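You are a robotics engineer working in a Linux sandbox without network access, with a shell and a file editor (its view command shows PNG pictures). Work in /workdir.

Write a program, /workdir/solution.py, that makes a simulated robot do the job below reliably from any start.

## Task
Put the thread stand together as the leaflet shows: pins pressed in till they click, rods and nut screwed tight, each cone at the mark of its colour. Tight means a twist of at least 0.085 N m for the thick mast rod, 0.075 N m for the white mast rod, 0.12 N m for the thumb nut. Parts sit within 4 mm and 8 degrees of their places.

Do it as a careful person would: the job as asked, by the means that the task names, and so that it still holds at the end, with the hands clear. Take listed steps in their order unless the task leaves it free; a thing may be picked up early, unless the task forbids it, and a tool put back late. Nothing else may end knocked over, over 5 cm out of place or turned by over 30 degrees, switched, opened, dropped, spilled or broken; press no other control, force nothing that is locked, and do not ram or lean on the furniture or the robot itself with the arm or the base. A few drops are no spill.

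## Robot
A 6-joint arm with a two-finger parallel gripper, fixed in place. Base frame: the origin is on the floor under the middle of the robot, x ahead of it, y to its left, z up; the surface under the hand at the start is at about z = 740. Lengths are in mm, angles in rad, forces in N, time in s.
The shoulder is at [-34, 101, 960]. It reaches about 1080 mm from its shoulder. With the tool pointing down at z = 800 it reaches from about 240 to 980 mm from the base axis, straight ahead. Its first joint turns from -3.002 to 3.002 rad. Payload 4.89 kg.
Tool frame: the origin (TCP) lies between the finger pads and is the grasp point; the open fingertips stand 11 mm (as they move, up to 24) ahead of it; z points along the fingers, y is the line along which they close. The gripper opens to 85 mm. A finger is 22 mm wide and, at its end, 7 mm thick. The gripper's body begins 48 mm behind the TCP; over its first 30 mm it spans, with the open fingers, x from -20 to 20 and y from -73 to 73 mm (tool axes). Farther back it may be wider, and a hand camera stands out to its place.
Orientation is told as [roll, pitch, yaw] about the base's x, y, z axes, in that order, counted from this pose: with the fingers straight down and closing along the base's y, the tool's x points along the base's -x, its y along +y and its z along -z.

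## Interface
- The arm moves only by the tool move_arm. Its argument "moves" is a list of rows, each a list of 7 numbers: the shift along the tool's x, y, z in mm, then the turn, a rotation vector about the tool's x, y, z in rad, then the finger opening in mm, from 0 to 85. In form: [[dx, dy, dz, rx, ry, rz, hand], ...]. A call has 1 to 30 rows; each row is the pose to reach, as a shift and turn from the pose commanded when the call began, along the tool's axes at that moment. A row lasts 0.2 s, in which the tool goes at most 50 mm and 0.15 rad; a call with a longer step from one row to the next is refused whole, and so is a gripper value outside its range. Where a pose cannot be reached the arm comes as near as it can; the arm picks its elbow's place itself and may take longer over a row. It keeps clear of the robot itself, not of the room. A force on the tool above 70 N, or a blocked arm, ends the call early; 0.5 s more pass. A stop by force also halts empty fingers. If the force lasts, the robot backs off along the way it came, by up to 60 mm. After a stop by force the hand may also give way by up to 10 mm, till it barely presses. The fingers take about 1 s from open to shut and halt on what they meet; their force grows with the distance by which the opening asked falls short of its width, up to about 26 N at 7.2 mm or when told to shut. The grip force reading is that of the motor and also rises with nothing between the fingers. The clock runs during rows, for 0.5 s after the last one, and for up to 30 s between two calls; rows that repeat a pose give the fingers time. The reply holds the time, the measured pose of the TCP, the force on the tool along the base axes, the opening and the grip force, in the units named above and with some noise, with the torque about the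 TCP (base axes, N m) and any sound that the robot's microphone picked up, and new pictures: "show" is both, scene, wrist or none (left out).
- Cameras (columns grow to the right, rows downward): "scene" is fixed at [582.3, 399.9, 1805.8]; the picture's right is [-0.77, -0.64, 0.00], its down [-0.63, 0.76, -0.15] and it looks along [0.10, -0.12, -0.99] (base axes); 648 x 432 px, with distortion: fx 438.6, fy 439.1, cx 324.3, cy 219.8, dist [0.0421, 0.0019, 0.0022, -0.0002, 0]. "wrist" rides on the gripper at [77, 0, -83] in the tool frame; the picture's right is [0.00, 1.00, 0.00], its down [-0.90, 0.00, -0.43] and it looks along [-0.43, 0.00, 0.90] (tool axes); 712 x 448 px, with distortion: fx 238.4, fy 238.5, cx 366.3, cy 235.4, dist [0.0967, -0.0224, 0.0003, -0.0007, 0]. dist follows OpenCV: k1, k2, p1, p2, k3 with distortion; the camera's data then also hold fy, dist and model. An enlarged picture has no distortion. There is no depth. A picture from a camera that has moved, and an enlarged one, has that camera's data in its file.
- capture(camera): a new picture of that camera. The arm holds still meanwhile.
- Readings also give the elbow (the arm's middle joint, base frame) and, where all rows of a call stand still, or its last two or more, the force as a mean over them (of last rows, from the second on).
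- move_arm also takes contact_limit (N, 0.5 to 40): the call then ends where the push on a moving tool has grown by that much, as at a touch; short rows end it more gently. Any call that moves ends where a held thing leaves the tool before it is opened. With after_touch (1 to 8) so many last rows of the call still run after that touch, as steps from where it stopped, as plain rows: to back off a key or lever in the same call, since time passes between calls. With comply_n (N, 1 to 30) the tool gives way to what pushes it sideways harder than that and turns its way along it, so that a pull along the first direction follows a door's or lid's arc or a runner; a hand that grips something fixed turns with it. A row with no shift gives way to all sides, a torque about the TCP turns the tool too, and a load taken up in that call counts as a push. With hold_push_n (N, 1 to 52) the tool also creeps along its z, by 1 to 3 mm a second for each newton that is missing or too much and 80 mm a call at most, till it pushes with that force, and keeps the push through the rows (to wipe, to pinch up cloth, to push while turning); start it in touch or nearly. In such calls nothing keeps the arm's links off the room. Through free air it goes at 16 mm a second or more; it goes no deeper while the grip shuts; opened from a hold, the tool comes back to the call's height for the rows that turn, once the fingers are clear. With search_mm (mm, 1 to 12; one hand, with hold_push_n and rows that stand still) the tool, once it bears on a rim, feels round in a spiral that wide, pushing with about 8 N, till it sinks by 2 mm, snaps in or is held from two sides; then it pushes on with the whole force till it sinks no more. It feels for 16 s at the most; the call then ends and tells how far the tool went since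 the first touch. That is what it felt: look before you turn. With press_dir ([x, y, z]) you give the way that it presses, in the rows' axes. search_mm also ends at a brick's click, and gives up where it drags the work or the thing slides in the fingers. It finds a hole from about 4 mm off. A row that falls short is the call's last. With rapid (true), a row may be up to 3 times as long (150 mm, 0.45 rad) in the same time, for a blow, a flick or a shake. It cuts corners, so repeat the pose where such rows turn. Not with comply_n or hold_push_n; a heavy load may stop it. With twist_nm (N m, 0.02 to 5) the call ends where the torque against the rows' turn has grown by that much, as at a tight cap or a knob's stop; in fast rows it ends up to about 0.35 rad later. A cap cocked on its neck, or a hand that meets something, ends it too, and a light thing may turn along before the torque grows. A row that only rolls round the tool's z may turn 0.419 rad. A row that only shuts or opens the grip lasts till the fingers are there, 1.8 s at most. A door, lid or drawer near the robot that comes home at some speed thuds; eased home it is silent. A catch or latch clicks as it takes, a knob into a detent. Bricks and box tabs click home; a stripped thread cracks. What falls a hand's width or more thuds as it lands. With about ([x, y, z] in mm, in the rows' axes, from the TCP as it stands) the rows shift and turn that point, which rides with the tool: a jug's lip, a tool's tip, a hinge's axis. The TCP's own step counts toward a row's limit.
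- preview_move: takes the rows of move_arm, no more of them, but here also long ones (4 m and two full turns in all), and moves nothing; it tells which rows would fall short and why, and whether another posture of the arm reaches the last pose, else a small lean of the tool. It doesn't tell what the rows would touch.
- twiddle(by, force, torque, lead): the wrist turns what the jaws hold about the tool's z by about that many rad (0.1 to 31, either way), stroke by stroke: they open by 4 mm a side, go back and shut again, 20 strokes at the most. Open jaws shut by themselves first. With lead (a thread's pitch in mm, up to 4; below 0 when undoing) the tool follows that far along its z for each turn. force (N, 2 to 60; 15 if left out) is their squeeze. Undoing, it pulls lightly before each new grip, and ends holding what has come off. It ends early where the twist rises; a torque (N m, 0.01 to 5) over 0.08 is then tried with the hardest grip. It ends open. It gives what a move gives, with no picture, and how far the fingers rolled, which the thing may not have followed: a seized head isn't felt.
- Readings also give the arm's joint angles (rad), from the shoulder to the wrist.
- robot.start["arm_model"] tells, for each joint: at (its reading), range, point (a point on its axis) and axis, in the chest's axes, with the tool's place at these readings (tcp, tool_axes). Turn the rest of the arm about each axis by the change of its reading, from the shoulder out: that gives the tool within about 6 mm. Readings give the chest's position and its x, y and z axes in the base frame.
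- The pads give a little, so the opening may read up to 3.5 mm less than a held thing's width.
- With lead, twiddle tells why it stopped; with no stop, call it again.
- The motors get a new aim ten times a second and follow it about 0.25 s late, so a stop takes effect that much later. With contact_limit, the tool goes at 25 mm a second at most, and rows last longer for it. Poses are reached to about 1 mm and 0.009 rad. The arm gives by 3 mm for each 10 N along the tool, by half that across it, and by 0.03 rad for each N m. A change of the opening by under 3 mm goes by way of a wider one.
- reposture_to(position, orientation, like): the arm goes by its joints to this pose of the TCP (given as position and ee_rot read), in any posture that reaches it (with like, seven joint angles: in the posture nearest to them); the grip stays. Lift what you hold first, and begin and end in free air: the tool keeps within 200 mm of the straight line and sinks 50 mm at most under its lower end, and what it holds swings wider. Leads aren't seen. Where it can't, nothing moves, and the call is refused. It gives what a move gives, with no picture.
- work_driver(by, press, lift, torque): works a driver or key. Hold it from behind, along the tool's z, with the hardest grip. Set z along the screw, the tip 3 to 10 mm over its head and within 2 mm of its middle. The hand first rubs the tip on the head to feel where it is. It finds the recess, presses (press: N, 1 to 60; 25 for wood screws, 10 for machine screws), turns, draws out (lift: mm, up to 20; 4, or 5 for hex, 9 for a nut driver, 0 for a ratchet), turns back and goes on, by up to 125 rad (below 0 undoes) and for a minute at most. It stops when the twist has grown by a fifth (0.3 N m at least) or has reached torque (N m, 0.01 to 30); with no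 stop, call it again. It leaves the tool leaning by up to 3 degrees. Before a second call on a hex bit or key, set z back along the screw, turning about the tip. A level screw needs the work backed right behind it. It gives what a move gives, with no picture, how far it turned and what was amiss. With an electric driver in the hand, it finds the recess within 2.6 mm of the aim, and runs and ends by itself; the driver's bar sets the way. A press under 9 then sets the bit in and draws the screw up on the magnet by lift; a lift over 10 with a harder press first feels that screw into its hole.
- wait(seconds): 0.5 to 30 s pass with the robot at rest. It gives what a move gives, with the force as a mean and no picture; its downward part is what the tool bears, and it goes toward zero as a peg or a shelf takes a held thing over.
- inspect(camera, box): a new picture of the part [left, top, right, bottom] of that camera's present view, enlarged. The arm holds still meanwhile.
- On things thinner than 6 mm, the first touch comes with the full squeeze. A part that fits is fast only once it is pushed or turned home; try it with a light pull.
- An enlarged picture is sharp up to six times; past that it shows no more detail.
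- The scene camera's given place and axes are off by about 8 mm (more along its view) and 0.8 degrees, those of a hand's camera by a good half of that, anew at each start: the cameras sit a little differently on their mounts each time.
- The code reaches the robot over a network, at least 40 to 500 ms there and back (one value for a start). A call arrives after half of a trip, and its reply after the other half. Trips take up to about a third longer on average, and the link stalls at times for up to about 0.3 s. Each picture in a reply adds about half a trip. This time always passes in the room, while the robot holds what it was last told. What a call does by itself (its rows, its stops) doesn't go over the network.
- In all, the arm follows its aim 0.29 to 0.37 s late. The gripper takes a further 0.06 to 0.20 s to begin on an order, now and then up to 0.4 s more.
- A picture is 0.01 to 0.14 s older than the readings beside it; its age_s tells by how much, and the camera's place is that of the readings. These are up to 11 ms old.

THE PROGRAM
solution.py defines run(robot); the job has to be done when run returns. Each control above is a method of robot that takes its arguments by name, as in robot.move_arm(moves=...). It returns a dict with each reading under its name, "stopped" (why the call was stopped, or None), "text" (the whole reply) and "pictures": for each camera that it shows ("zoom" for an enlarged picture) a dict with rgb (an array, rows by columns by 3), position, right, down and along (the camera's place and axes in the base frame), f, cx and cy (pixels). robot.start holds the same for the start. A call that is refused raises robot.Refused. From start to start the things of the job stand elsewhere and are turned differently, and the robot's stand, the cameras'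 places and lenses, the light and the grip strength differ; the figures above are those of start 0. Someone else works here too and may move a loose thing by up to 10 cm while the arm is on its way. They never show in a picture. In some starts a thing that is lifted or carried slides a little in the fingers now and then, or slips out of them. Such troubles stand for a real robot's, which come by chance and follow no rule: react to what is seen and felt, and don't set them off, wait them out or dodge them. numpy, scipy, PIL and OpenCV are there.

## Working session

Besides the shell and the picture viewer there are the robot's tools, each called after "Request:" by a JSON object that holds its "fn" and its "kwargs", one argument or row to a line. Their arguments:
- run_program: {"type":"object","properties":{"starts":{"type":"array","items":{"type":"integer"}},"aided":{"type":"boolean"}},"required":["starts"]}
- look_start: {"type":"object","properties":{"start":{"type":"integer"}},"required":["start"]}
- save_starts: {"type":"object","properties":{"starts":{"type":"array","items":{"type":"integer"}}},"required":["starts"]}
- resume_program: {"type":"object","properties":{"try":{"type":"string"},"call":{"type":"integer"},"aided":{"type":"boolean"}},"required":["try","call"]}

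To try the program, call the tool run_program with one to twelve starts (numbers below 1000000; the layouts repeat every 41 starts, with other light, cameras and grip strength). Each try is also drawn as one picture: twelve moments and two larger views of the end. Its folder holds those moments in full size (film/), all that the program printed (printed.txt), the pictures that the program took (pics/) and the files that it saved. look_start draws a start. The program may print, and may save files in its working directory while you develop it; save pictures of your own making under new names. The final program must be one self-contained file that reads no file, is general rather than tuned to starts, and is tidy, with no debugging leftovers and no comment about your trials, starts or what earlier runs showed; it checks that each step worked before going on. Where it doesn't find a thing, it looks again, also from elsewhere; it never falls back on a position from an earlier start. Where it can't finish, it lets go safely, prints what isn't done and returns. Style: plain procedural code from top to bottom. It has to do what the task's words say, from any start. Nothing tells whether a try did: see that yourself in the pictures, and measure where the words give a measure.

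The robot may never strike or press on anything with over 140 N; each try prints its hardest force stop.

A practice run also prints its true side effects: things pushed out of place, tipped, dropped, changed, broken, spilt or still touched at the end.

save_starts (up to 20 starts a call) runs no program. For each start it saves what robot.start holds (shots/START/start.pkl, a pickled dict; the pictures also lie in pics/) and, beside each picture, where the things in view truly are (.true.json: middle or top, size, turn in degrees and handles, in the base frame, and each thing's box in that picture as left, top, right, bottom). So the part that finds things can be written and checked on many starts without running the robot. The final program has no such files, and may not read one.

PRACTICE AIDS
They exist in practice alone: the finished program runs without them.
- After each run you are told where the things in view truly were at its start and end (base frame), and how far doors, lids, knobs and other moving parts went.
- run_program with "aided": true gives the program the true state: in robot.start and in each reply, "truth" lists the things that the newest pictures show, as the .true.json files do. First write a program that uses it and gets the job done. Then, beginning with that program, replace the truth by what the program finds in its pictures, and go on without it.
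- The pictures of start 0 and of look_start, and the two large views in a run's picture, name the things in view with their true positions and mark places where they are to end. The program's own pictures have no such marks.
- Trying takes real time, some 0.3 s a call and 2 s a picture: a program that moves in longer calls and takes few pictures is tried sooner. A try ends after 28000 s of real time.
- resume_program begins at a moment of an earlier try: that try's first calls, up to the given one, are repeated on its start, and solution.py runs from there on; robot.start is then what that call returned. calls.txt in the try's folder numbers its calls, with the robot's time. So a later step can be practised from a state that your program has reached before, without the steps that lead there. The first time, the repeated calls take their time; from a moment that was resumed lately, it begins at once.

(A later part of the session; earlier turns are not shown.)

Request:
{"fn": "run_program", "kwargs": {
  "starts": [13,47,42,48,43,52,55,56,57,58,59,60],
  "aided": true
}}

```text
start 13: the program ran to its end; ended at 1722 s after 820 calls; force stops 0; side effects: none; picture: runs/028_start13/film.png
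truly, at the start (base frame, mm): thread stand base middle [754.0, 379.0, 754.0], turned -103.0 degrees; cone holder middle [566.0, 493.0, 758.0], turned 75.0 degrees; red thread cone middle [924.0, 645.0, 782.0], turned -33.0 degrees; cone holder middle [593.0, 567.0, 758.0], turned -104.0 degrees; green thread cone middle [826.0, 628.0, 782.0], turned 19.0 degrees; cone holder middle [729.0, 664.0, 758.0], turned 142.0 degrees; blue thread cone middle [639.0, 657.0, 782.0], turned 159.0 degrees; thread guide ring middle [565.0, 113.0, 746.0], turned 81.0 degrees; spool pin middle [642.0, 238.0, 780.0], turned -112.0 degrees; spool pin middle [684.0, 221.0, 780.0], turned -112.0 degrees; spool pin middle [726.0, 204.0, 780.0], turned -112.0 degrees; thick mast rod middle [777.0, 184.0, 793.0], turned -112.0 degrees; white mast rod middle [828.0, 164.0, 793.0], turned -112.0 degrees; thumb nut middle [691.0, 166.0, 748.0], turned -111.0 degrees
truly, at the end (base frame, mm): thread stand base middle [756.0, 380.0, 754.0], turned -104.0 degrees; cone holder middle [742.0, 430.0, 774.0], turned 114.0 degrees; red thread cone middle [742.0, 430.0, 798.0], turned -98.0 degrees; green thread cone middle [721.0, 343.0, 798.0], turned 1.0 degrees; blue thread cone middle [807.0, 367.0, 798.0], turned 135.0 degrees; thread guide ring middle [756.0, 380.0, 923.0], turned 165.0 degrees; spool pin middle [741.0, 430.0, 780.0], turned -154.0 degrees; thick mast rod middle [756.0, 380.0, 805.0], turned -45.0 degrees; white mast rod middle [756.0, 380.0, 890.0], turned -129.0 degrees; thumb nut middle [756.0, 380.0, 937.0], turned 86.0 degrees; pin block middle [734.0, 201.0, 750.0], turned -112.0 degrees; pink kit box right front ear middle [590.0, -53.0, 741.0], turned to -0.0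 degrees (shut 90.0, open 0.0)
truly, parts that move: pink kit box right front ear turns from 90 (shut) to 0 (open) degrees: -0 at the start, -0 to -0 on the way, -0 at the end; pink kit box right side turns from 90 (shut) to 0 (open) degrees: -0 at the start, -0 to -0 on the way, -0 at the end; pink kit box inner wall turns from 90 (shut) to 0 (open) degrees: 0 at the start, 0 to 0 on the way, 0 at the end
Trying again: the red cone is not where it was seen.
The thread stand is assembled.

start 47: the program ran to its end; ended at 1718 s after 819 calls; force stops 0; side effects: none; picture: runs/028_start47/film.png
truly, at the start (base frame, mm): thread stand base middle [188.0, -456.0, 754.0], turned 46.0 degrees; cone holder middle [481.0, -681.0, 758.0], turned 165.0 degrees; red thread cone middle [383.0, -767.0, 782.0], turned -87.0 degrees; cone holder middle [451.0, -832.0, 758.0], turned -41.0 degrees; green thread cone middle [256.0, -772.0, 782.0], turned 144.0 degrees; cone holder middle [302.0, -634.0, 758.0], turned -29.0 degrees; blue thread cone middle [492.0, -549.0, 782.0], turned 126.0 degrees; thread guide ring middle [-22.0, -562.0, 746.0], turned -50.0 degrees; spool pin middle [106.0, -665.0, 780.0], turned 146.0 degrees; spool pin middle [81.0, -702.0, 780.0], turned 146.0 degrees; spool pin middle [56.0, -740.0, 780.0], turned 146.0 degrees; thick mast rod middle [25.0, -785.0, 793.0], turned 146.0 degrees; white mast rod middle [-6.0, -831.0, 793.0], turned 146.0 degrees; thumb nut middle [-67.0, -743.0, 748.0], turned -113.0 degrees; pink kit box left front ear middle [-225.0, -717.0, 741.0], turned to -0.0 degrees (shut 90.0, open 0.0); button tin middle [-276.0, -787.0, 749.0], turned 171.0 degrees
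truly, at the end (base frame, mm): thread stand base middle [188.0, -457.0, 754.0], turned 45.0 degrees; red thread cone middle [174.0, -508.0, 798.0], turned -104.0 degrees; green thread cone middle [237.0, -443.0, 798.0], turned 95.0 degrees; blue thread cone middle [150.0, -420.0, 798.0], turned 113.0 degrees; thread guide ring middle [187.0, -457.0, 923.0], turned 74.0 degrees; thick mast rod middle [188.0, -457.0, 805.0], turned -133.0 degrees; white mast rod middle [188.0, -457.0, 890.0], turned -131.0 degrees; thumb nut middle [188.0, -457.0, 937.0], turned -83.0 degrees
truly, parts that move: pink kit box left front ear turns from 90 (shut) to 0 (open) degrees: -0 at the start, -0 to -0 on the way, -0 at the end; pink kit box inner wall turns from 90 (shut) to 0 (open) degrees: 0 at the start, 0 to 0 on the way, 0 at the end; pink kit box right front ear turns from 90 (shut) to 0 (open) degrees: -0 at the start, -0 to -0 on the way, -0 at the end; pink kit box wall top turns from 90 (shut) to 0 (open) degrees: -0 at the start, -0 to -0 on the way, -0 at the end
Trying again: the holder is not where it was seen.
The thread stand is assembled.

start 42: the program ran to its end; ended at 1895 s after 772 calls; force stops 0; side effects: none; picture: runs/028_start42/film.png
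truly, at the start (base frame, mm): thread stand base middle [678.0, 298.0, 754.0], turned -99.0 degrees; cone holder middle [679.0, 597.0, 758.0], turned -26.0 degrees; red thread cone middle [833.0, 550.0, 782.0], turned 73.0 degrees; cone holder middle [814.0, 400.0, 758.0], turned -64.0 degrees; green thread cone middle [908.0, 497.0, 782.0], turned -17.0 degrees; cone holder middle [549.0, 561.0, 758.0], turned 18.0 degrees; blue thread cone middle [761.0, 498.0, 782.0], turned -161.0 degrees; thread guide ring middle [466.0, 197.0, 746.0], turned -119.0 degrees; spool pin middle [584.0, 156.0, 780.0], turned -99.0 degrees; spool pin middle [629.0, 149.0, 780.0], turned -99.0 degrees; spool pin middle [673.0, 142.0, 780.0], turned -99.0 degrees; thick mast rod middle [727.0, 133.0, 793.0], turned -99.0 degrees; white mast rod middle [782.0, 124.0, 793.0], turned -99.0 degrees; thumb nut middle [821.0, 53.0, 748.0], turned 13.0 degrees; pin block middle [683.0, 140.0, 750.0], turned -99.0 degrees
truly, at the end (base frame, mm): thread stand base middle [677.0, 298.0, 754.0], turned -99.0 degrees; red thread cone middle [659.0, 348.0, 798.0], turned 24.0 degrees; cone holder middle [644.0, 258.0, 774.0], turned -59.0 degrees; green thread cone middle [644.0, 259.0, 798.0], turned -28.0 degrees; cone holder middle [659.0, 347.0, 774.0], turned -63.0 degrees; blue thread cone middle [730.0, 291.0, 798.0], turned -178.0 degrees; thread guide ring middle [677.0, 298.0, 923.0], turned -70.0 degrees; spool pin middle [659.0, 347.0, 780.0], turned -128.0 degrees; thick mast rod middle [677.0, 298.0, 805.0], turned -16.0 degrees; white mast rod middle [677.0, 298.0, 890.0], turned -19.0 degrees; thumb nut middle [677.0, 298.0, 937.0], turned -17.0 degrees; pin block middle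 [683.0, 141.0, 750.0], turned -99.0 degrees; pink kit box right front ear middle [520.0, -123.0, 741.0], turned to -0.0 degrees (shut 90.0, open 0.0); pink kit box inner wall middle [626.0, -88.0, 741.0], turned to 0.0 degrees (shut 90.0, open 0.0)
truly, parts that move: pink kit box right front ear turns from 90 (shut) to 0 (open) degrees: -0 at the start, -0 to -0 on the way, -0 at the end; pink kit box inner wall turns from 90 (shut) to 0 (open) degrees: 0 at the start, 0 to 0 on the way, 0 at the end; pink kit box wall top turns from 90 (shut) to 0 (open) degrees: -0 at the start, -0 to -0 on the way, -0 at the end; pink kit box front wall turns from 90 (shut) to 0 (open) degrees: -0 at the start, -0 to -0 on the way, -0 at the end; pink kit box right side turns from 90 (shut) to 0 (open) degrees: -0 at the start, -0 to -0 on the way, -0 at the end; pink kit box left front ear turns from 90 (shut) to 0 (open) degrees: -0 at the start, -0 to -0 on the way, -0 at the end; pink kit box left side turns from 90 (shut) to 0 (open) degrees: -0 at the start, -0 to -0 on the way, -0 at the end
Trying again: the blue cone slipped out of the fingers.
The thread stand is assembled.

start 48: the program ran to its end; ended at 1674 s after 778 calls; force stops 0; side effects: none; picture: runs/028_start48/film.png
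truly, at the start (base frame, mm): thread stand base middle [642.0, 263.0, 754.0], turned -99.0 degrees; cone holder middle [482.0, 355.0, 758.0], turned 147.0 degrees; red thread cone middle [902.0, 495.0, 782.0], turned 162.0 degrees; cone holder middle [692.0, 506.0, 758.0], turned -115.0 degrees; green thread cone middle [827.0, 387.0, 782.0], turned -122.0 degrees; cone holder middle [556.0, 605.0, 758.0], turned 7.0 degrees; blue thread cone middle [605.0, 475.0, 782.0], turned 120.0 degrees; thread guide ring middle [371.0, 14.0, 746.0], turned -52.0 degrees; spool pin middle [506.0, 134.0, 780.0], turned -106.0 degrees; spool pin middle [550.0, 121.0, 780.0], turned -106.0 degrees; spool pin middle [593.0, 109.0, 780.0], turned -106.0 degrees; thick mast rod middle [646.0, 94.0, 793.0], turned -106.0 degrees; white mast rod middle [699.0, 79.0, 793.0], turned -106.0 degrees; thumb nut middle [837.0, -22.0, 748.0], turned -155.0 degrees; pink kit box front wall middle [583.0, -177.0, 741.0], turned to -0.0 degrees (shut 90.0, open 0.0); pink kit box middle [567.0, -276.0, 741.0], turned 171.0 degrees
truly, at the end (base frame, mm): thread stand base middle [643.0, 262.0, 754.0], turned -100.0 degrees; cone holder middle [626.0, 311.0, 774.0], turned 77.0 degrees; red thread cone middle [627.0, 311.0, 798.0], turned 116.0 degrees; green thread cone middle [610.0, 222.0, 798.0], turned -121.0 degrees; blue thread cone middle [695.0, 253.0, 798.0], turned 95.0 degrees; thread guide ring middle [643.0, 263.0, 923.0], turned 50.0 degrees; spool pin middle [625.0, 311.0, 780.0], turned -134.0 degrees; thick mast rod middle [643.0, 262.0, 805.0], turned -21.0 degrees; white mast rod middle [643.0, 262.0, 890.0], turned -20.0 degrees; thumb nut middle [643.0, 262.0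, 937.0], turned -119.0 degrees; pin block middle [603.0, 106.0, 750.0], turned -106.0 degrees; pink kit box inner wall middle [591.0, -124.0, 741.0], turned to 0.0 degrees (shut 90.0, open 0.0); pink kit box right front ear middle [484.0, -159.0, 741.0], turned to -0.0 degrees (shut 90.0, open 0.0)
truly, parts that move: pink kit box front wall turns from 90 (shut) to 0 (open) degrees: -0 at the start, -0 to -0 on the way, -0 at the end; pink kit box inner wall turns from 90 (shut) to 0 (open) degrees: 0 at the start, 0 to 0 on the way, 0 at the end; pink kit box right front ear turns from 90 (shut) to 0 (open) degrees: -0 at the start, -0 to -0 on the way, -0 at the end; pink kit box left front ear turns from 90 (shut) to 0 (open) degrees: -0 at the start, -0 to -0 on the way, -0 at the end
The thread stand is assembled.

start 43: the program ran to its end; ended at 1756 s after 930 calls; force stops 0; side effects: none; picture: runs/028_start43/film.png
truly, at the start (base frame, mm): thread stand base middle [318.0, 638.0, 754.0], turned -66.0 degrees; cone holder middle [183.0, 463.0, 758.0], turned -93.0 degrees; red thread cone middle [284.0, 981.0, 782.0], turned -65.0 degrees; cone holder middle [91.0, 709.0, 758.0], turned 18.0 degrees; green thread cone middle [236.0, 878.0, 782.0], turned -3.0 degrees; cone holder middle [93.0, 568.0, 758.0], turned -110.0 degrees; blue thread cone middle [108.0, 820.0, 782.0], turned -4.0 degrees; thread guide ring middle [287.0, 305.0, 746.0], turned 114.0 degrees; spool pin middle [353.0, 473.0, 780.0], turned -54.0 degrees; spool pin middle [389.0, 500.0, 780.0], turned -54.0 degrees; spool pin middle [426.0, 526.0, 780.0], turned -54.0 degrees; thick mast rod middle [470.0, 559.0, 793.0], turned -54.0 degrees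; white mast rod middle [515.0, 591.0, 793.0], turned -54.0 degrees; thumb nut middle [610.0, 454.0, 748.0], turned -146.0 degrees
truly, at the end (base frame, mm): thread stand base middle [317.0, 637.0, 754.0], turned -67.0 degrees; cone holder middle [275.0, 668.0, 774.0], turned -40.0 degrees; red thread cone middle [275.0, 667.0, 798.0], turned -132.0 degrees; green thread cone middle [310.0, 585.0, 798.0], turned -19.0 degrees; blue thread cone middle [365.0, 658.0, 798.0], turned -27.0 degrees; thread guide ring middle [316.0, 636.0, 923.0], turned -158.0 degrees; spool pin middle [275.0, 668.0, 780.0], turned 6.0 degrees; thick mast rod middle [317.0, 637.0, 805.0], turned 7.0 degrees; white mast rod middle [317.0, 637.0, 890.0], turned -144.0 degrees; thumb nut middle [317.0, 637.0, 937.0], turned -114.0 degrees; pin block middle [433.0, 532.0, 750.0], turned -54.0 degrees; pink kit box right front ear middle [505.0, 230.0, 741.0], turned to -0.0 degrees (shut 90.0, open 0.0)
truly, parts that move: pink kit box right side turns from 90 (shut) to 0 (open) degrees: -0 at the start, -0 to -0 on the way, -0 at the end; pink kit box right front ear turns from 90 (shut) to 0 (open) degrees: -0 at the start, -0 to -0 on the way, -0 at the end; pink kit box inner wall turns from 90 (shut) to 0 (open) degrees: 0 at the start, 0 to 0 on the way, 0 at the end; pink kit box left front ear turns from 90 (shut) to 0 (open) degrees: -0 at the start, -0 to -0 on the way, -0 at the end
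The thread stand is assembled.

start 52: the program ran to its end; ended at 1644 s after 765 calls; force stops 0; side effects: none; picture: runs/028_start52/film.png
truly, at the start (base frame, mm): thread stand base middle [368.0, 590.0, 754.0], turned -54.0 degrees; cone holder middle [157.0, 633.0, 758.0], turned -121.0 degrees; red thread cone middle [160.0, 766.0, 782.0], turned 71.0 degrees; cone holder middle [327.0, 774.0, 758.0], turned -97.0 degrees; green thread cone middle [416.0, 857.0, 782.0], turned 83.0 degrees; cone holder middle [401.0, 760.0, 758.0], turned -73.0 degrees; blue thread cone middle [10.0, 629.0, 782.0], turned -75.0 degrees; thread guide ring middle [364.0, 221.0, 746.0], turned 73.0 degrees; spool pin middle [459.0, 457.0, 780.0], turned -68.0 degrees; spool pin middle [500.0, 474.0, 780.0], turned -68.0 degrees; spool pin middle [542.0, 491.0, 780.0], turned -68.0 degrees; thick mast rod middle [593.0, 512.0, 793.0], turned -68.0 degrees; white mast rod middle [644.0, 533.0, 793.0], turned -68.0 degrees; thumb nut middle [507.0, 420.0, 748.0], turned -61.0 degrees
truly, at the end (base frame, mm): thread stand base middle [368.0, 590.0, 754.0], turned -72.0 degrees; cone holder middle [330.0, 626.0, 774.0], turned 156.0 degrees; red thread cone middle [330.0, 626.0, 798.0], turned -5.0 degrees; green thread cone middle [357.0, 539.0, 798.0], turned 64.0 degrees; blue thread cone middle [418.0, 608.0, 798.0], turned -122.0 degrees; thread guide ring middle [368.0, 591.0, 923.0], turned 78.0 degrees; spool pin middle [330.0, 625.0, 780.0], turned -111.0 degrees; thick mast rod middle [368.0, 590.0, 805.0], turned 1.0 degrees; white mast rod middle [368.0, 590.0, 890.0], turned 2.0 degrees; thumb nut middle [368.0, 590.0, 937.0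], turned -127.0 degrees; pin block middle [550.0, 496.0, 750.0], turned -67.0 degrees
truly, parts that move: pink kit box inner wall turns from 90 (shut) to 0 (open) degrees: 0 at the start, 0 to 0 on the way, 0 at the end; pink kit box left front ear turns from 90 (shut) to 0 (open) degrees: -0 at the start, -0 to -0 on the way, -0 at the end; pink kit box right front ear turns from 90 (shut) to 0 (open) degrees: -0 at the start, -0 to -0 on the way, -0 at the end
Trying again: the base does not show in the picture.
Trying again: the base has been moved.
The thread stand is assembled.

start 55: the program ran to its end; ended at 2167 s after 1048 calls; force stops 0; side effects: none; picture: runs/028_start55/film.png
truly, at the start (base frame, mm): thread stand base middle [667.0, 174.0, 754.0], turned -115.0 degrees; cone holder middle [858.0, 389.0, 758.0], turned 19.0 degrees; red thread cone middle [710.0, 380.0, 782.0], turned -15.0 degrees; cone holder middle [770.0, 434.0, 758.0], turned 20.0 degrees; green thread cone middle [824.0, 304.0, 782.0], turned -108.0 degrees; cone holder middle [533.0, 87.0, 758.0], turned 1.0 degrees; blue thread cone middle [617.0, 455.0, 782.0], turned 163.0 degrees; thread guide ring middle [484.0, -70.0, 746.0], turned -22.0 degrees; spool pin middle [580.0, 29.0, 780.0], turned -105.0 degrees; spool pin middle [623.0, 18.0, 780.0], turned -105.0 degrees; spool pin middle [667.0, 6.0, 780.0], turned -105.0 degrees; thick mast rod middle [720.0, -9.0, 793.0], turned -105.0 degrees; white mast rod middle [773.0, -23.0, 793.0], turned -105.0 degrees; thumb nut middle [808.0, -213.0, 748.0], turned 146.0 degrees; pin block middle [676.0, 3.0, 750.0], turned -105.0 degrees; pink kit box inner wall middle [626.0, -230.0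, 741.0], turned to 0.0 degrees (shut 90.0, open 0.0)
truly, at the end (base frame, mm): thread stand base middle [670.0, 171.0, 754.0], turned -117.0 degrees; red thread cone middle [668.0, 224.0, 798.0], turned 22.0 degrees; green thread cone middle [625.0, 144.0, 798.0], turned -122.0 degrees; cone holder middle [668.0, 224.0, 774.0], turned 84.0 degrees; blue thread cone middle [717.0, 148.0, 798.0], turned 135.0 degrees; thread guide ring middle [670.0, 171.0, 923.0], turned 32.0 degrees; spool pin middle [667.0, 223.0, 780.0], turned -142.0 degrees; thick mast rod middle [670.0, 171.0, 805.0], turned -21.0 degrees; white mast rod middle [670.0, 171.0, 890.0], turned -72.0 degrees; thumb nut middle [670.0, 171.0, 937.0], turned -170.0 degrees; pin block middle [677.0, 3.0, 750.0], turned -105.0 degrees
truly, parts that move: pink kit box inner wall turns from 90 (shut) to 0 (open) degrees: 0 at the start, 0 to 0 on the way, 0 at the end; pink kit box right front ear turns from 90 (shut) to 0 (open) degrees: -0 at the start, -0 to -0 on the way, -0 at the end; pink kit box left front ear turns from 90 (shut) to 0 (open) degrees: -0 at the start, -0 to -0 on the way, -0 at the end
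The thread stand is assembled.

start 56: the program ran to its end; ended at 1573 s after 718 calls; force stops 0; side effects: none; picture: runs/028_start56/film.png
truly, at the start (base frame, mm): thread stand base middle [642.0, 263.0, 754.0], turned -99.0 degrees; cone holder middle [466.0, 385.0, 758.0], turned -158.0 degrees; red thread cone middle [730.0, 507.0, 782.0], turned -128.0 degrees; cone holder middle [835.0, 389.0, 758.0], turned -19.0 degrees; green thread cone middle [855.0, 475.0, 782.0], turned 52.0 degrees; cone holder middle [633.0, 571.0, 758.0], turned -96.0 degrees; blue thread cone middle [580.0, 510.0, 782.0], turned 45.0 degrees; thread guide ring middle [429.0, 2.0, 746.0], turned -28.0 degrees; spool pin middle [527.0, 87.0, 780.0], turned -90.0 degrees; spool pin middle [572.0, 87.0, 780.0], turned -90.0 degrees; spool pin middle [617.0, 87.0, 780.0], turned -90.0 degrees; thick mast rod middle [672.0, 87.0, 793.0], turned -90.0 degrees; white mast rod middle [727.0, 87.0, 793.0], turned -90.0 degrees; thumb nut middle [821.0, 13.0, 748.0], turned -143.0 degrees
truly, at the end (base frame, mm): thread stand base middle [642.0, 263.0, 754.0], turned -100.0 degrees; cone holder middle [624.0, 311.0, 774.0], turned 128.0 degrees; red thread cone middle [624.0, 310.0, 798.0], turned 169.0 degrees; green thread cone middle [609.0, 222.0, 798.0], turned 38.0 degrees; blue thread cone middle [692.0, 254.0, 798.0], turned 22.0 degrees; thread guide ring middle [642.0, 262.0, 923.0], turned 50.0 degrees; spool pin middle [624.0, 311.0, 780.0], turned -108.0 degrees; thick mast rod middle [642.0, 263.0, 805.0], turned -4.0 degrees; white mast rod middle [642.0, 263.0, 890.0], turned -3.0 degrees; thumb nut middle [642.0, 263.0, 937.0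], turned -92.0 degrees; pin block middle [628.0, 87.0, 750.0], turned -90.0 degrees; pink kit box inner wall middle [591.0, -124.0, 741.0], turned to 0.0 degrees (shut 90.0, open 0.0)
truly, parts that move: pink kit box inner wall turns from 90 (shut) to 0 (open) degrees: 0 at the start, 0 to 0 on the way, 0 at the end; pink kit box right front ear turns from 90 (shut) to 0 (open) degrees: -0 at the start, -0 to -0 on the way, -0 at the end; pink kit box left front ear turns from 90 (shut) to 0 (open) degrees: -0 at the start, -0 to -0 on the way, -0 at the end
The thread stand is assembled.

start 57: the program ran to its end; ended at 1796 s after 748 calls; force stops 0; side effects: none; picture: runs/028_start57/film.png
truly, at the start (base frame, mm): thread stand base middle [409.0, 538.0, 754.0], turned -59.0 degrees; cone holder middle [243.0, 491.0, 758.0], turned 66.0 degrees; red thread cone middle [332.0, 818.0, 782.0], turned 111.0 degrees; cone holder middle [223.0, 798.0, 758.0], turned -101.0 degrees; green thread cone middle [463.0, 804.0, 782.0], turned 76.0 degrees; cone holder middle [359.0, 733.0, 758.0], turned -5.0 degrees; blue thread cone middle [119.0, 561.0, 782.0], turned 134.0 degrees; thread guide ring middle [463.0, 218.0, 746.0], turned -18.0 degrees; spool pin middle [453.0, 373.0, 780.0], turned -54.0 degrees; spool pin middle [489.0, 400.0, 780.0], turned -54.0 degrees; spool pin middle [526.0, 426.0, 780.0], turned -54.0 degrees; thick mast rod middle [570.0, 459.0, 793.0], turned -54.0 degrees; white mast rod middle [615.0, 491.0, 793.0], turned -54.0 degrees; thumb nut middle [685.0, 465.0, 748.0], turned -85.0 degrees
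truly, at the end (base frame, mm): thread stand base middle [407.0, 537.0, 754.0], turned -63.0 degrees; cone holder middle [364.0, 565.0, 774.0], turned 7.0 degrees; red thread cone middle [364.0, 565.0, 798.0], turned 56.0 degrees; green thread cone middle [403.0, 485.0, 798.0], turned 68.0 degrees; blue thread cone middle [452.0, 561.0, 798.0], turned 104.0 degrees; thread guide ring middle [406.0, 537.0, 923.0], turned 87.0 degrees; spool pin middle [363.0, 565.0, 780.0], turned -68.0 degrees; thick mast rod middle [407.0, 537.0, 805.0], turned 27.0 degrees; white mast rod middle [407.0, 537.0, 890.0], turned 27.0 degrees; thumb nut middle [407.0, 537.0, 937.0], turned -51.0 degrees; pin block middle [533.0, 434.0, 750.0], turned -54.0 degrees
truly, parts that move: pink kit box inner wall turns from 90 (shut) to 0 (open) degrees: 0 at the start, 0 to 0 on the way, 0 at the end; pink kit box right front ear turns from 90 (shut) to 0 (open) degrees: -0 at the start, -0 to -0 on the way, -0 at the end; pink kit box left front ear turns from 90 (shut) to 0 (open) degrees: -0 at the start, -0 to -0 on the way, -0 at the end
The thread stand is assembled.

start 58: the program ran to its end; ended at 2627 s after 989 calls; force stops 0; side effects: none; picture: runs/028_start58/film.png
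truly, at the start (base frame, mm): thread stand base middle [688.0, 353.0, 754.0], turned -107.0 degrees; cone holder middle [618.0, 642.0, 758.0], turned 162.0 degrees; red thread cone middle [823.0, 579.0, 782.0], turned -84.0 degrees; cone holder middle [904.0, 440.0, 758.0], turned 123.0 degrees; green thread cone middle [935.0, 586.0, 782.0], turned -141.0 degrees; cone holder middle [801.0, 492.0, 758.0], turned 21.0 degrees; blue thread cone middle [599.0, 528.0, 782.0], turned -79.0 degrees; thread guide ring middle [508.0, 103.0, 746.0], turned 109.0 degrees; spool pin middle [629.0, 188.0, 780.0], turned -101.0 degrees; spool pin middle [673.0, 179.0, 780.0], turned -101.0 degrees; spool pin middle [717.0, 170.0, 780.0], turned -101.0 degrees; thick mast rod middle [771.0, 159.0, 793.0], turned -101.0 degrees; white mast rod middle [825.0, 148.0, 793.0], turned -101.0 degrees; thumb nut middle [759.0, 75.0, 748.0], turned -131.0 degrees
truly, at the end (base frame, mm): thread stand base middle [687.0, 353.0, 754.0], turned -107.0 degrees; cone holder middle [618.0, 642.0, 758.0], turned 162.0 degrees; red thread cone middle [823.0, 579.0, 782.0], turned -84.0 degrees; cone holder middle [904.0, 440.0, 758.0], turned 123.0 degrees; green thread cone middle [935.0, 586.0, 782.0], turned -141.0 degrees; cone holder middle [801.0, 492.0, 758.0], turned 21.0 degrees; blue thread cone middle [599.0, 528.0, 782.0], turned -79.0 degrees; thread guide ring middle [508.0, 103.0, 746.0], turned 109.0 degrees; spool pin middle [675.0, 403.0, 780.0], turned -38.0 degrees; spool pin middle [649.0, 317.0, 780.0], turned -87.0 degrees; spool pin middle [717.0, 170.0, 780.0], turned -101.0 degrees; thick mast rod middle [687.0, 353.0, 805.0], turned -15.0 degrees; white mast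 rod middle [825.0, 148.0, 793.0], turned -101.0 degrees; thumb nut middle [759.0, 75.0, 748.0], turned -131.0 degrees; pin block middle [727.0, 168.0, 750.0], turned -101.0 degrees; pink kit box right front ear middle [555.0, -88.0, 741.0], turned to -0.0 degrees (shut 90.0, open 0.0)
truly, parts that move: pink kit box right front ear turns from 90 (shut) to 0 (open) degrees: -0 at the start, -0 to -0 on the way, -0 at the end; pink kit box right side turns from 90 (shut) to 0 (open) degrees: -0 at the start, -0 to -0 on the way, -0 at the end; pink kit box inner wall turns from 90 (shut) to 0 (open) degrees: 0 at the start, 0 to 0 on the way, 0 at the end; pink kit box left front ear turns from 90 (shut) to 0 (open) degrees: -0 at the start, -0 to -0 on the way, -0 at the end
Trying again: the pin is nowhere to be seen.
Trying again: the pin is nowhere to be seen.
Trying again: the pin is nowhere to be seen.
Trying again: the pin is nowhere to be seen.
Trying again: the pin is nowhere to be seen.
Trying again: the pin is nowhere to be seen.
Trying again: the pin is nowhere to be seen.
Trying again: the pin is nowhere to be seen.
Trying again: the pin is nowhere to be seen.
Stopped: the pin is nowhere to be seen. Not done: pin, holder, holder, holder, red cone, green cone, blue cone, white rod, ring, nut.

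start 59: the program ran to its end; ended at 1674 s after 767 calls; force stops 0; side effects: none; picture: runs/028_start59/film.png
truly, at the start (base frame, mm): thread stand base middle [678.0, 369.0, 754.0], turned -99.0 degrees; cone holder middle [866.0, 496.0, 758.0], turned 67.0 degrees; red thread cone middle [838.0, 621.0, 782.0], turned 17.0 degrees; cone holder middle [653.0, 522.0, 758.0], turned -108.0 degrees; green thread cone middle [761.0, 559.0, 782.0], turned -82.0 degrees; cone holder middle [433.0, 548.0, 758.0], turned -60.0 degrees; blue thread cone middle [568.0, 504.0, 782.0], turned -53.0 degrees; thread guide ring middle [484.0, 137.0, 746.0], turned -108.0 degrees; spool pin middle [575.0, 235.0, 780.0], turned -104.0 degrees; spool pin middle [618.0, 224.0, 780.0], turned -104.0 degrees; spool pin middle [662.0, 213.0, 780.0], turned -104.0 degrees; thick mast rod middle [715.0, 200.0, 793.0], turned -104.0 degrees; white mast rod middle [769.0, 186.0, 793.0], turned -104.0 degrees; thumb nut middle [817.0, 156.0, 748.0], turned -136.0 degrees; pink kit box inner wall middle [626.0, -18.0, 741.0], turned to 0.0 degrees (shut 90.0, open 0.0); pink kit box right front ear middle [520.0, -53.0, 741.0], turned to -0.0 degrees (shut 90.0, open 0.0)
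truly, at the end (base frame, mm): thread stand base middle [677.0, 369.0, 754.0], turned -99.0 degrees; red thread cone middle [658.0, 417.0, 798.0], turned -39.0 degrees; green thread cone middle [644.0, 330.0, 798.0], turned -94.0 degrees; cone holder middle [659.0, 418.0, 774.0], turned -142.0 degrees; blue thread cone middle [727.0, 361.0, 798.0], turned -70.0 degrees; thread guide ring middle [676.0, 369.0, 923.0], turned -69.0 degrees; spool pin middle [658.0, 418.0, 780.0], turned -140.0 degrees; thick mast rod middle [677.0, 369.0, 805.0], turned -19.0 degrees; white mast rod middle [677.0, 369.0, 890.0], turned -18.0 degrees; thumb nut middle [677.0, 369.0, 937.0], turned -65.0 degrees; pin block middle [672.0, 213.0, 750.0], turned -104.0 degrees; pink kit box right front ear middle [520.0, -53.0, 741.0], turned to -0.0 degrees (shut 90.0, open 0.0); pink kit box inner wall middle [626.0, -18.0, 741.0], turned to 0.0 degrees (shut 90.0, open 0.0); pink kit box wall top middle [622.0, -44.0, 741.0], turned to -0.0 degrees (shut 90.0, open 0.0)
truly, parts that move: pink kit box inner wall turns from 90 (shut) to 0 (open) degrees: 0 at the start, 0 to 0 on the way, 0 at the end; pink kit box right front ear turns from 90 (shut) to 0 (open) degrees: -0 at the start, -0 to -0 on the way, -0 at the end; pink kit box wall top turns from 90 (shut) to 0 (open) degrees: -0 at the start, -0 to -0 on the way, -0 at the end
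The thread stand is assembled.

start 60: the program ran to its end; ended at 1588 s after 686 calls; force stops 0; side effects: none; picture: runs/028_start60/film.png
truly, at the start (base frame, mm): thread stand base middle [278.0, 636.0, 754.0], turned -72.0 degrees; cone holder middle [107.0, 891.0, 758.0], turned -166.0 degrees; red thread cone middle [218.0, 936.0, 782.0], turned 138.0 degrees; cone holder middle [230.0, 832.0, 758.0], turned -58.0 degrees; green thread cone middle [335.0, 825.0, 782.0], turned 99.0 degrees; cone holder middle [303.0, 919.0, 758.0], turned -68.0 degrees; blue thread cone middle [86.0, 755.0, 782.0], turned 94.0 degrees; thread guide ring middle [268.0, 345.0, 746.0], turned -8.0 degrees; spool pin middle [379.0, 477.0, 780.0], turned -60.0 degrees; spool pin middle [418.0, 500.0, 780.0], turned -60.0 degrees; spool pin middle [457.0, 522.0, 780.0], turned -60.0 degrees; thick mast rod middle [504.0, 550.0, 793.0], turned -60.0 degrees; white mast rod middle [552.0, 578.0, 793.0], turned -60.0 degrees; thumb nut middle [547.0, 439.0, 748.0], turned -88.0 degrees; pin block middle [465.0, 527.0, 750.0], turned -60.0 degrees; pink kit box inner wall middle [555.0, 331.0, 741.0], turned to 0.0 degrees (shut 90.0, open 0.0)
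truly, at the end (base frame, mm): thread stand base middle [278.0, 635.0, 754.0], turned -72.0 degrees; red thread cone middle [238.0, 669.0, 798.0], turned 179.0 degrees; green thread cone middle [267.0, 585.0, 798.0], turned 94.0 degrees; blue thread cone middle [327.0, 651.0, 798.0], turned 73.0 degrees; thread guide ring middle [278.0, 636.0, 923.0], turned 78.0 degrees; spool pin middle [239.0, 670.0, 780.0], turned -3.0 degrees; thick mast rod middle [278.0, 635.0, 805.0], turned 29.0 degrees; white mast rod middle [278.0, 635.0, 890.0], turned 30.0 degrees; thumb nut middle [278.0, 635.0, 937.0], turned -45.0 degrees; pin block middle [465.0, 527.0, 750.0], turned -60.0 degrees
truly, parts that move: pink kit box inner wall turns from 90 (shut) to 0 (open) degrees: 0 at the start, 0 to 0 on the way, 0 at the end; pink kit box right side turns from 90 (shut) to 0 (open) degrees: -0 at the start, -0 to -0 on the way, -0 at the end; pink kit box right front ear turns from 90 (shut) to 0 (open) degrees: -0 at the start, -0 to -0 on the way, -0 at the end
The thread stand is assembled.
```

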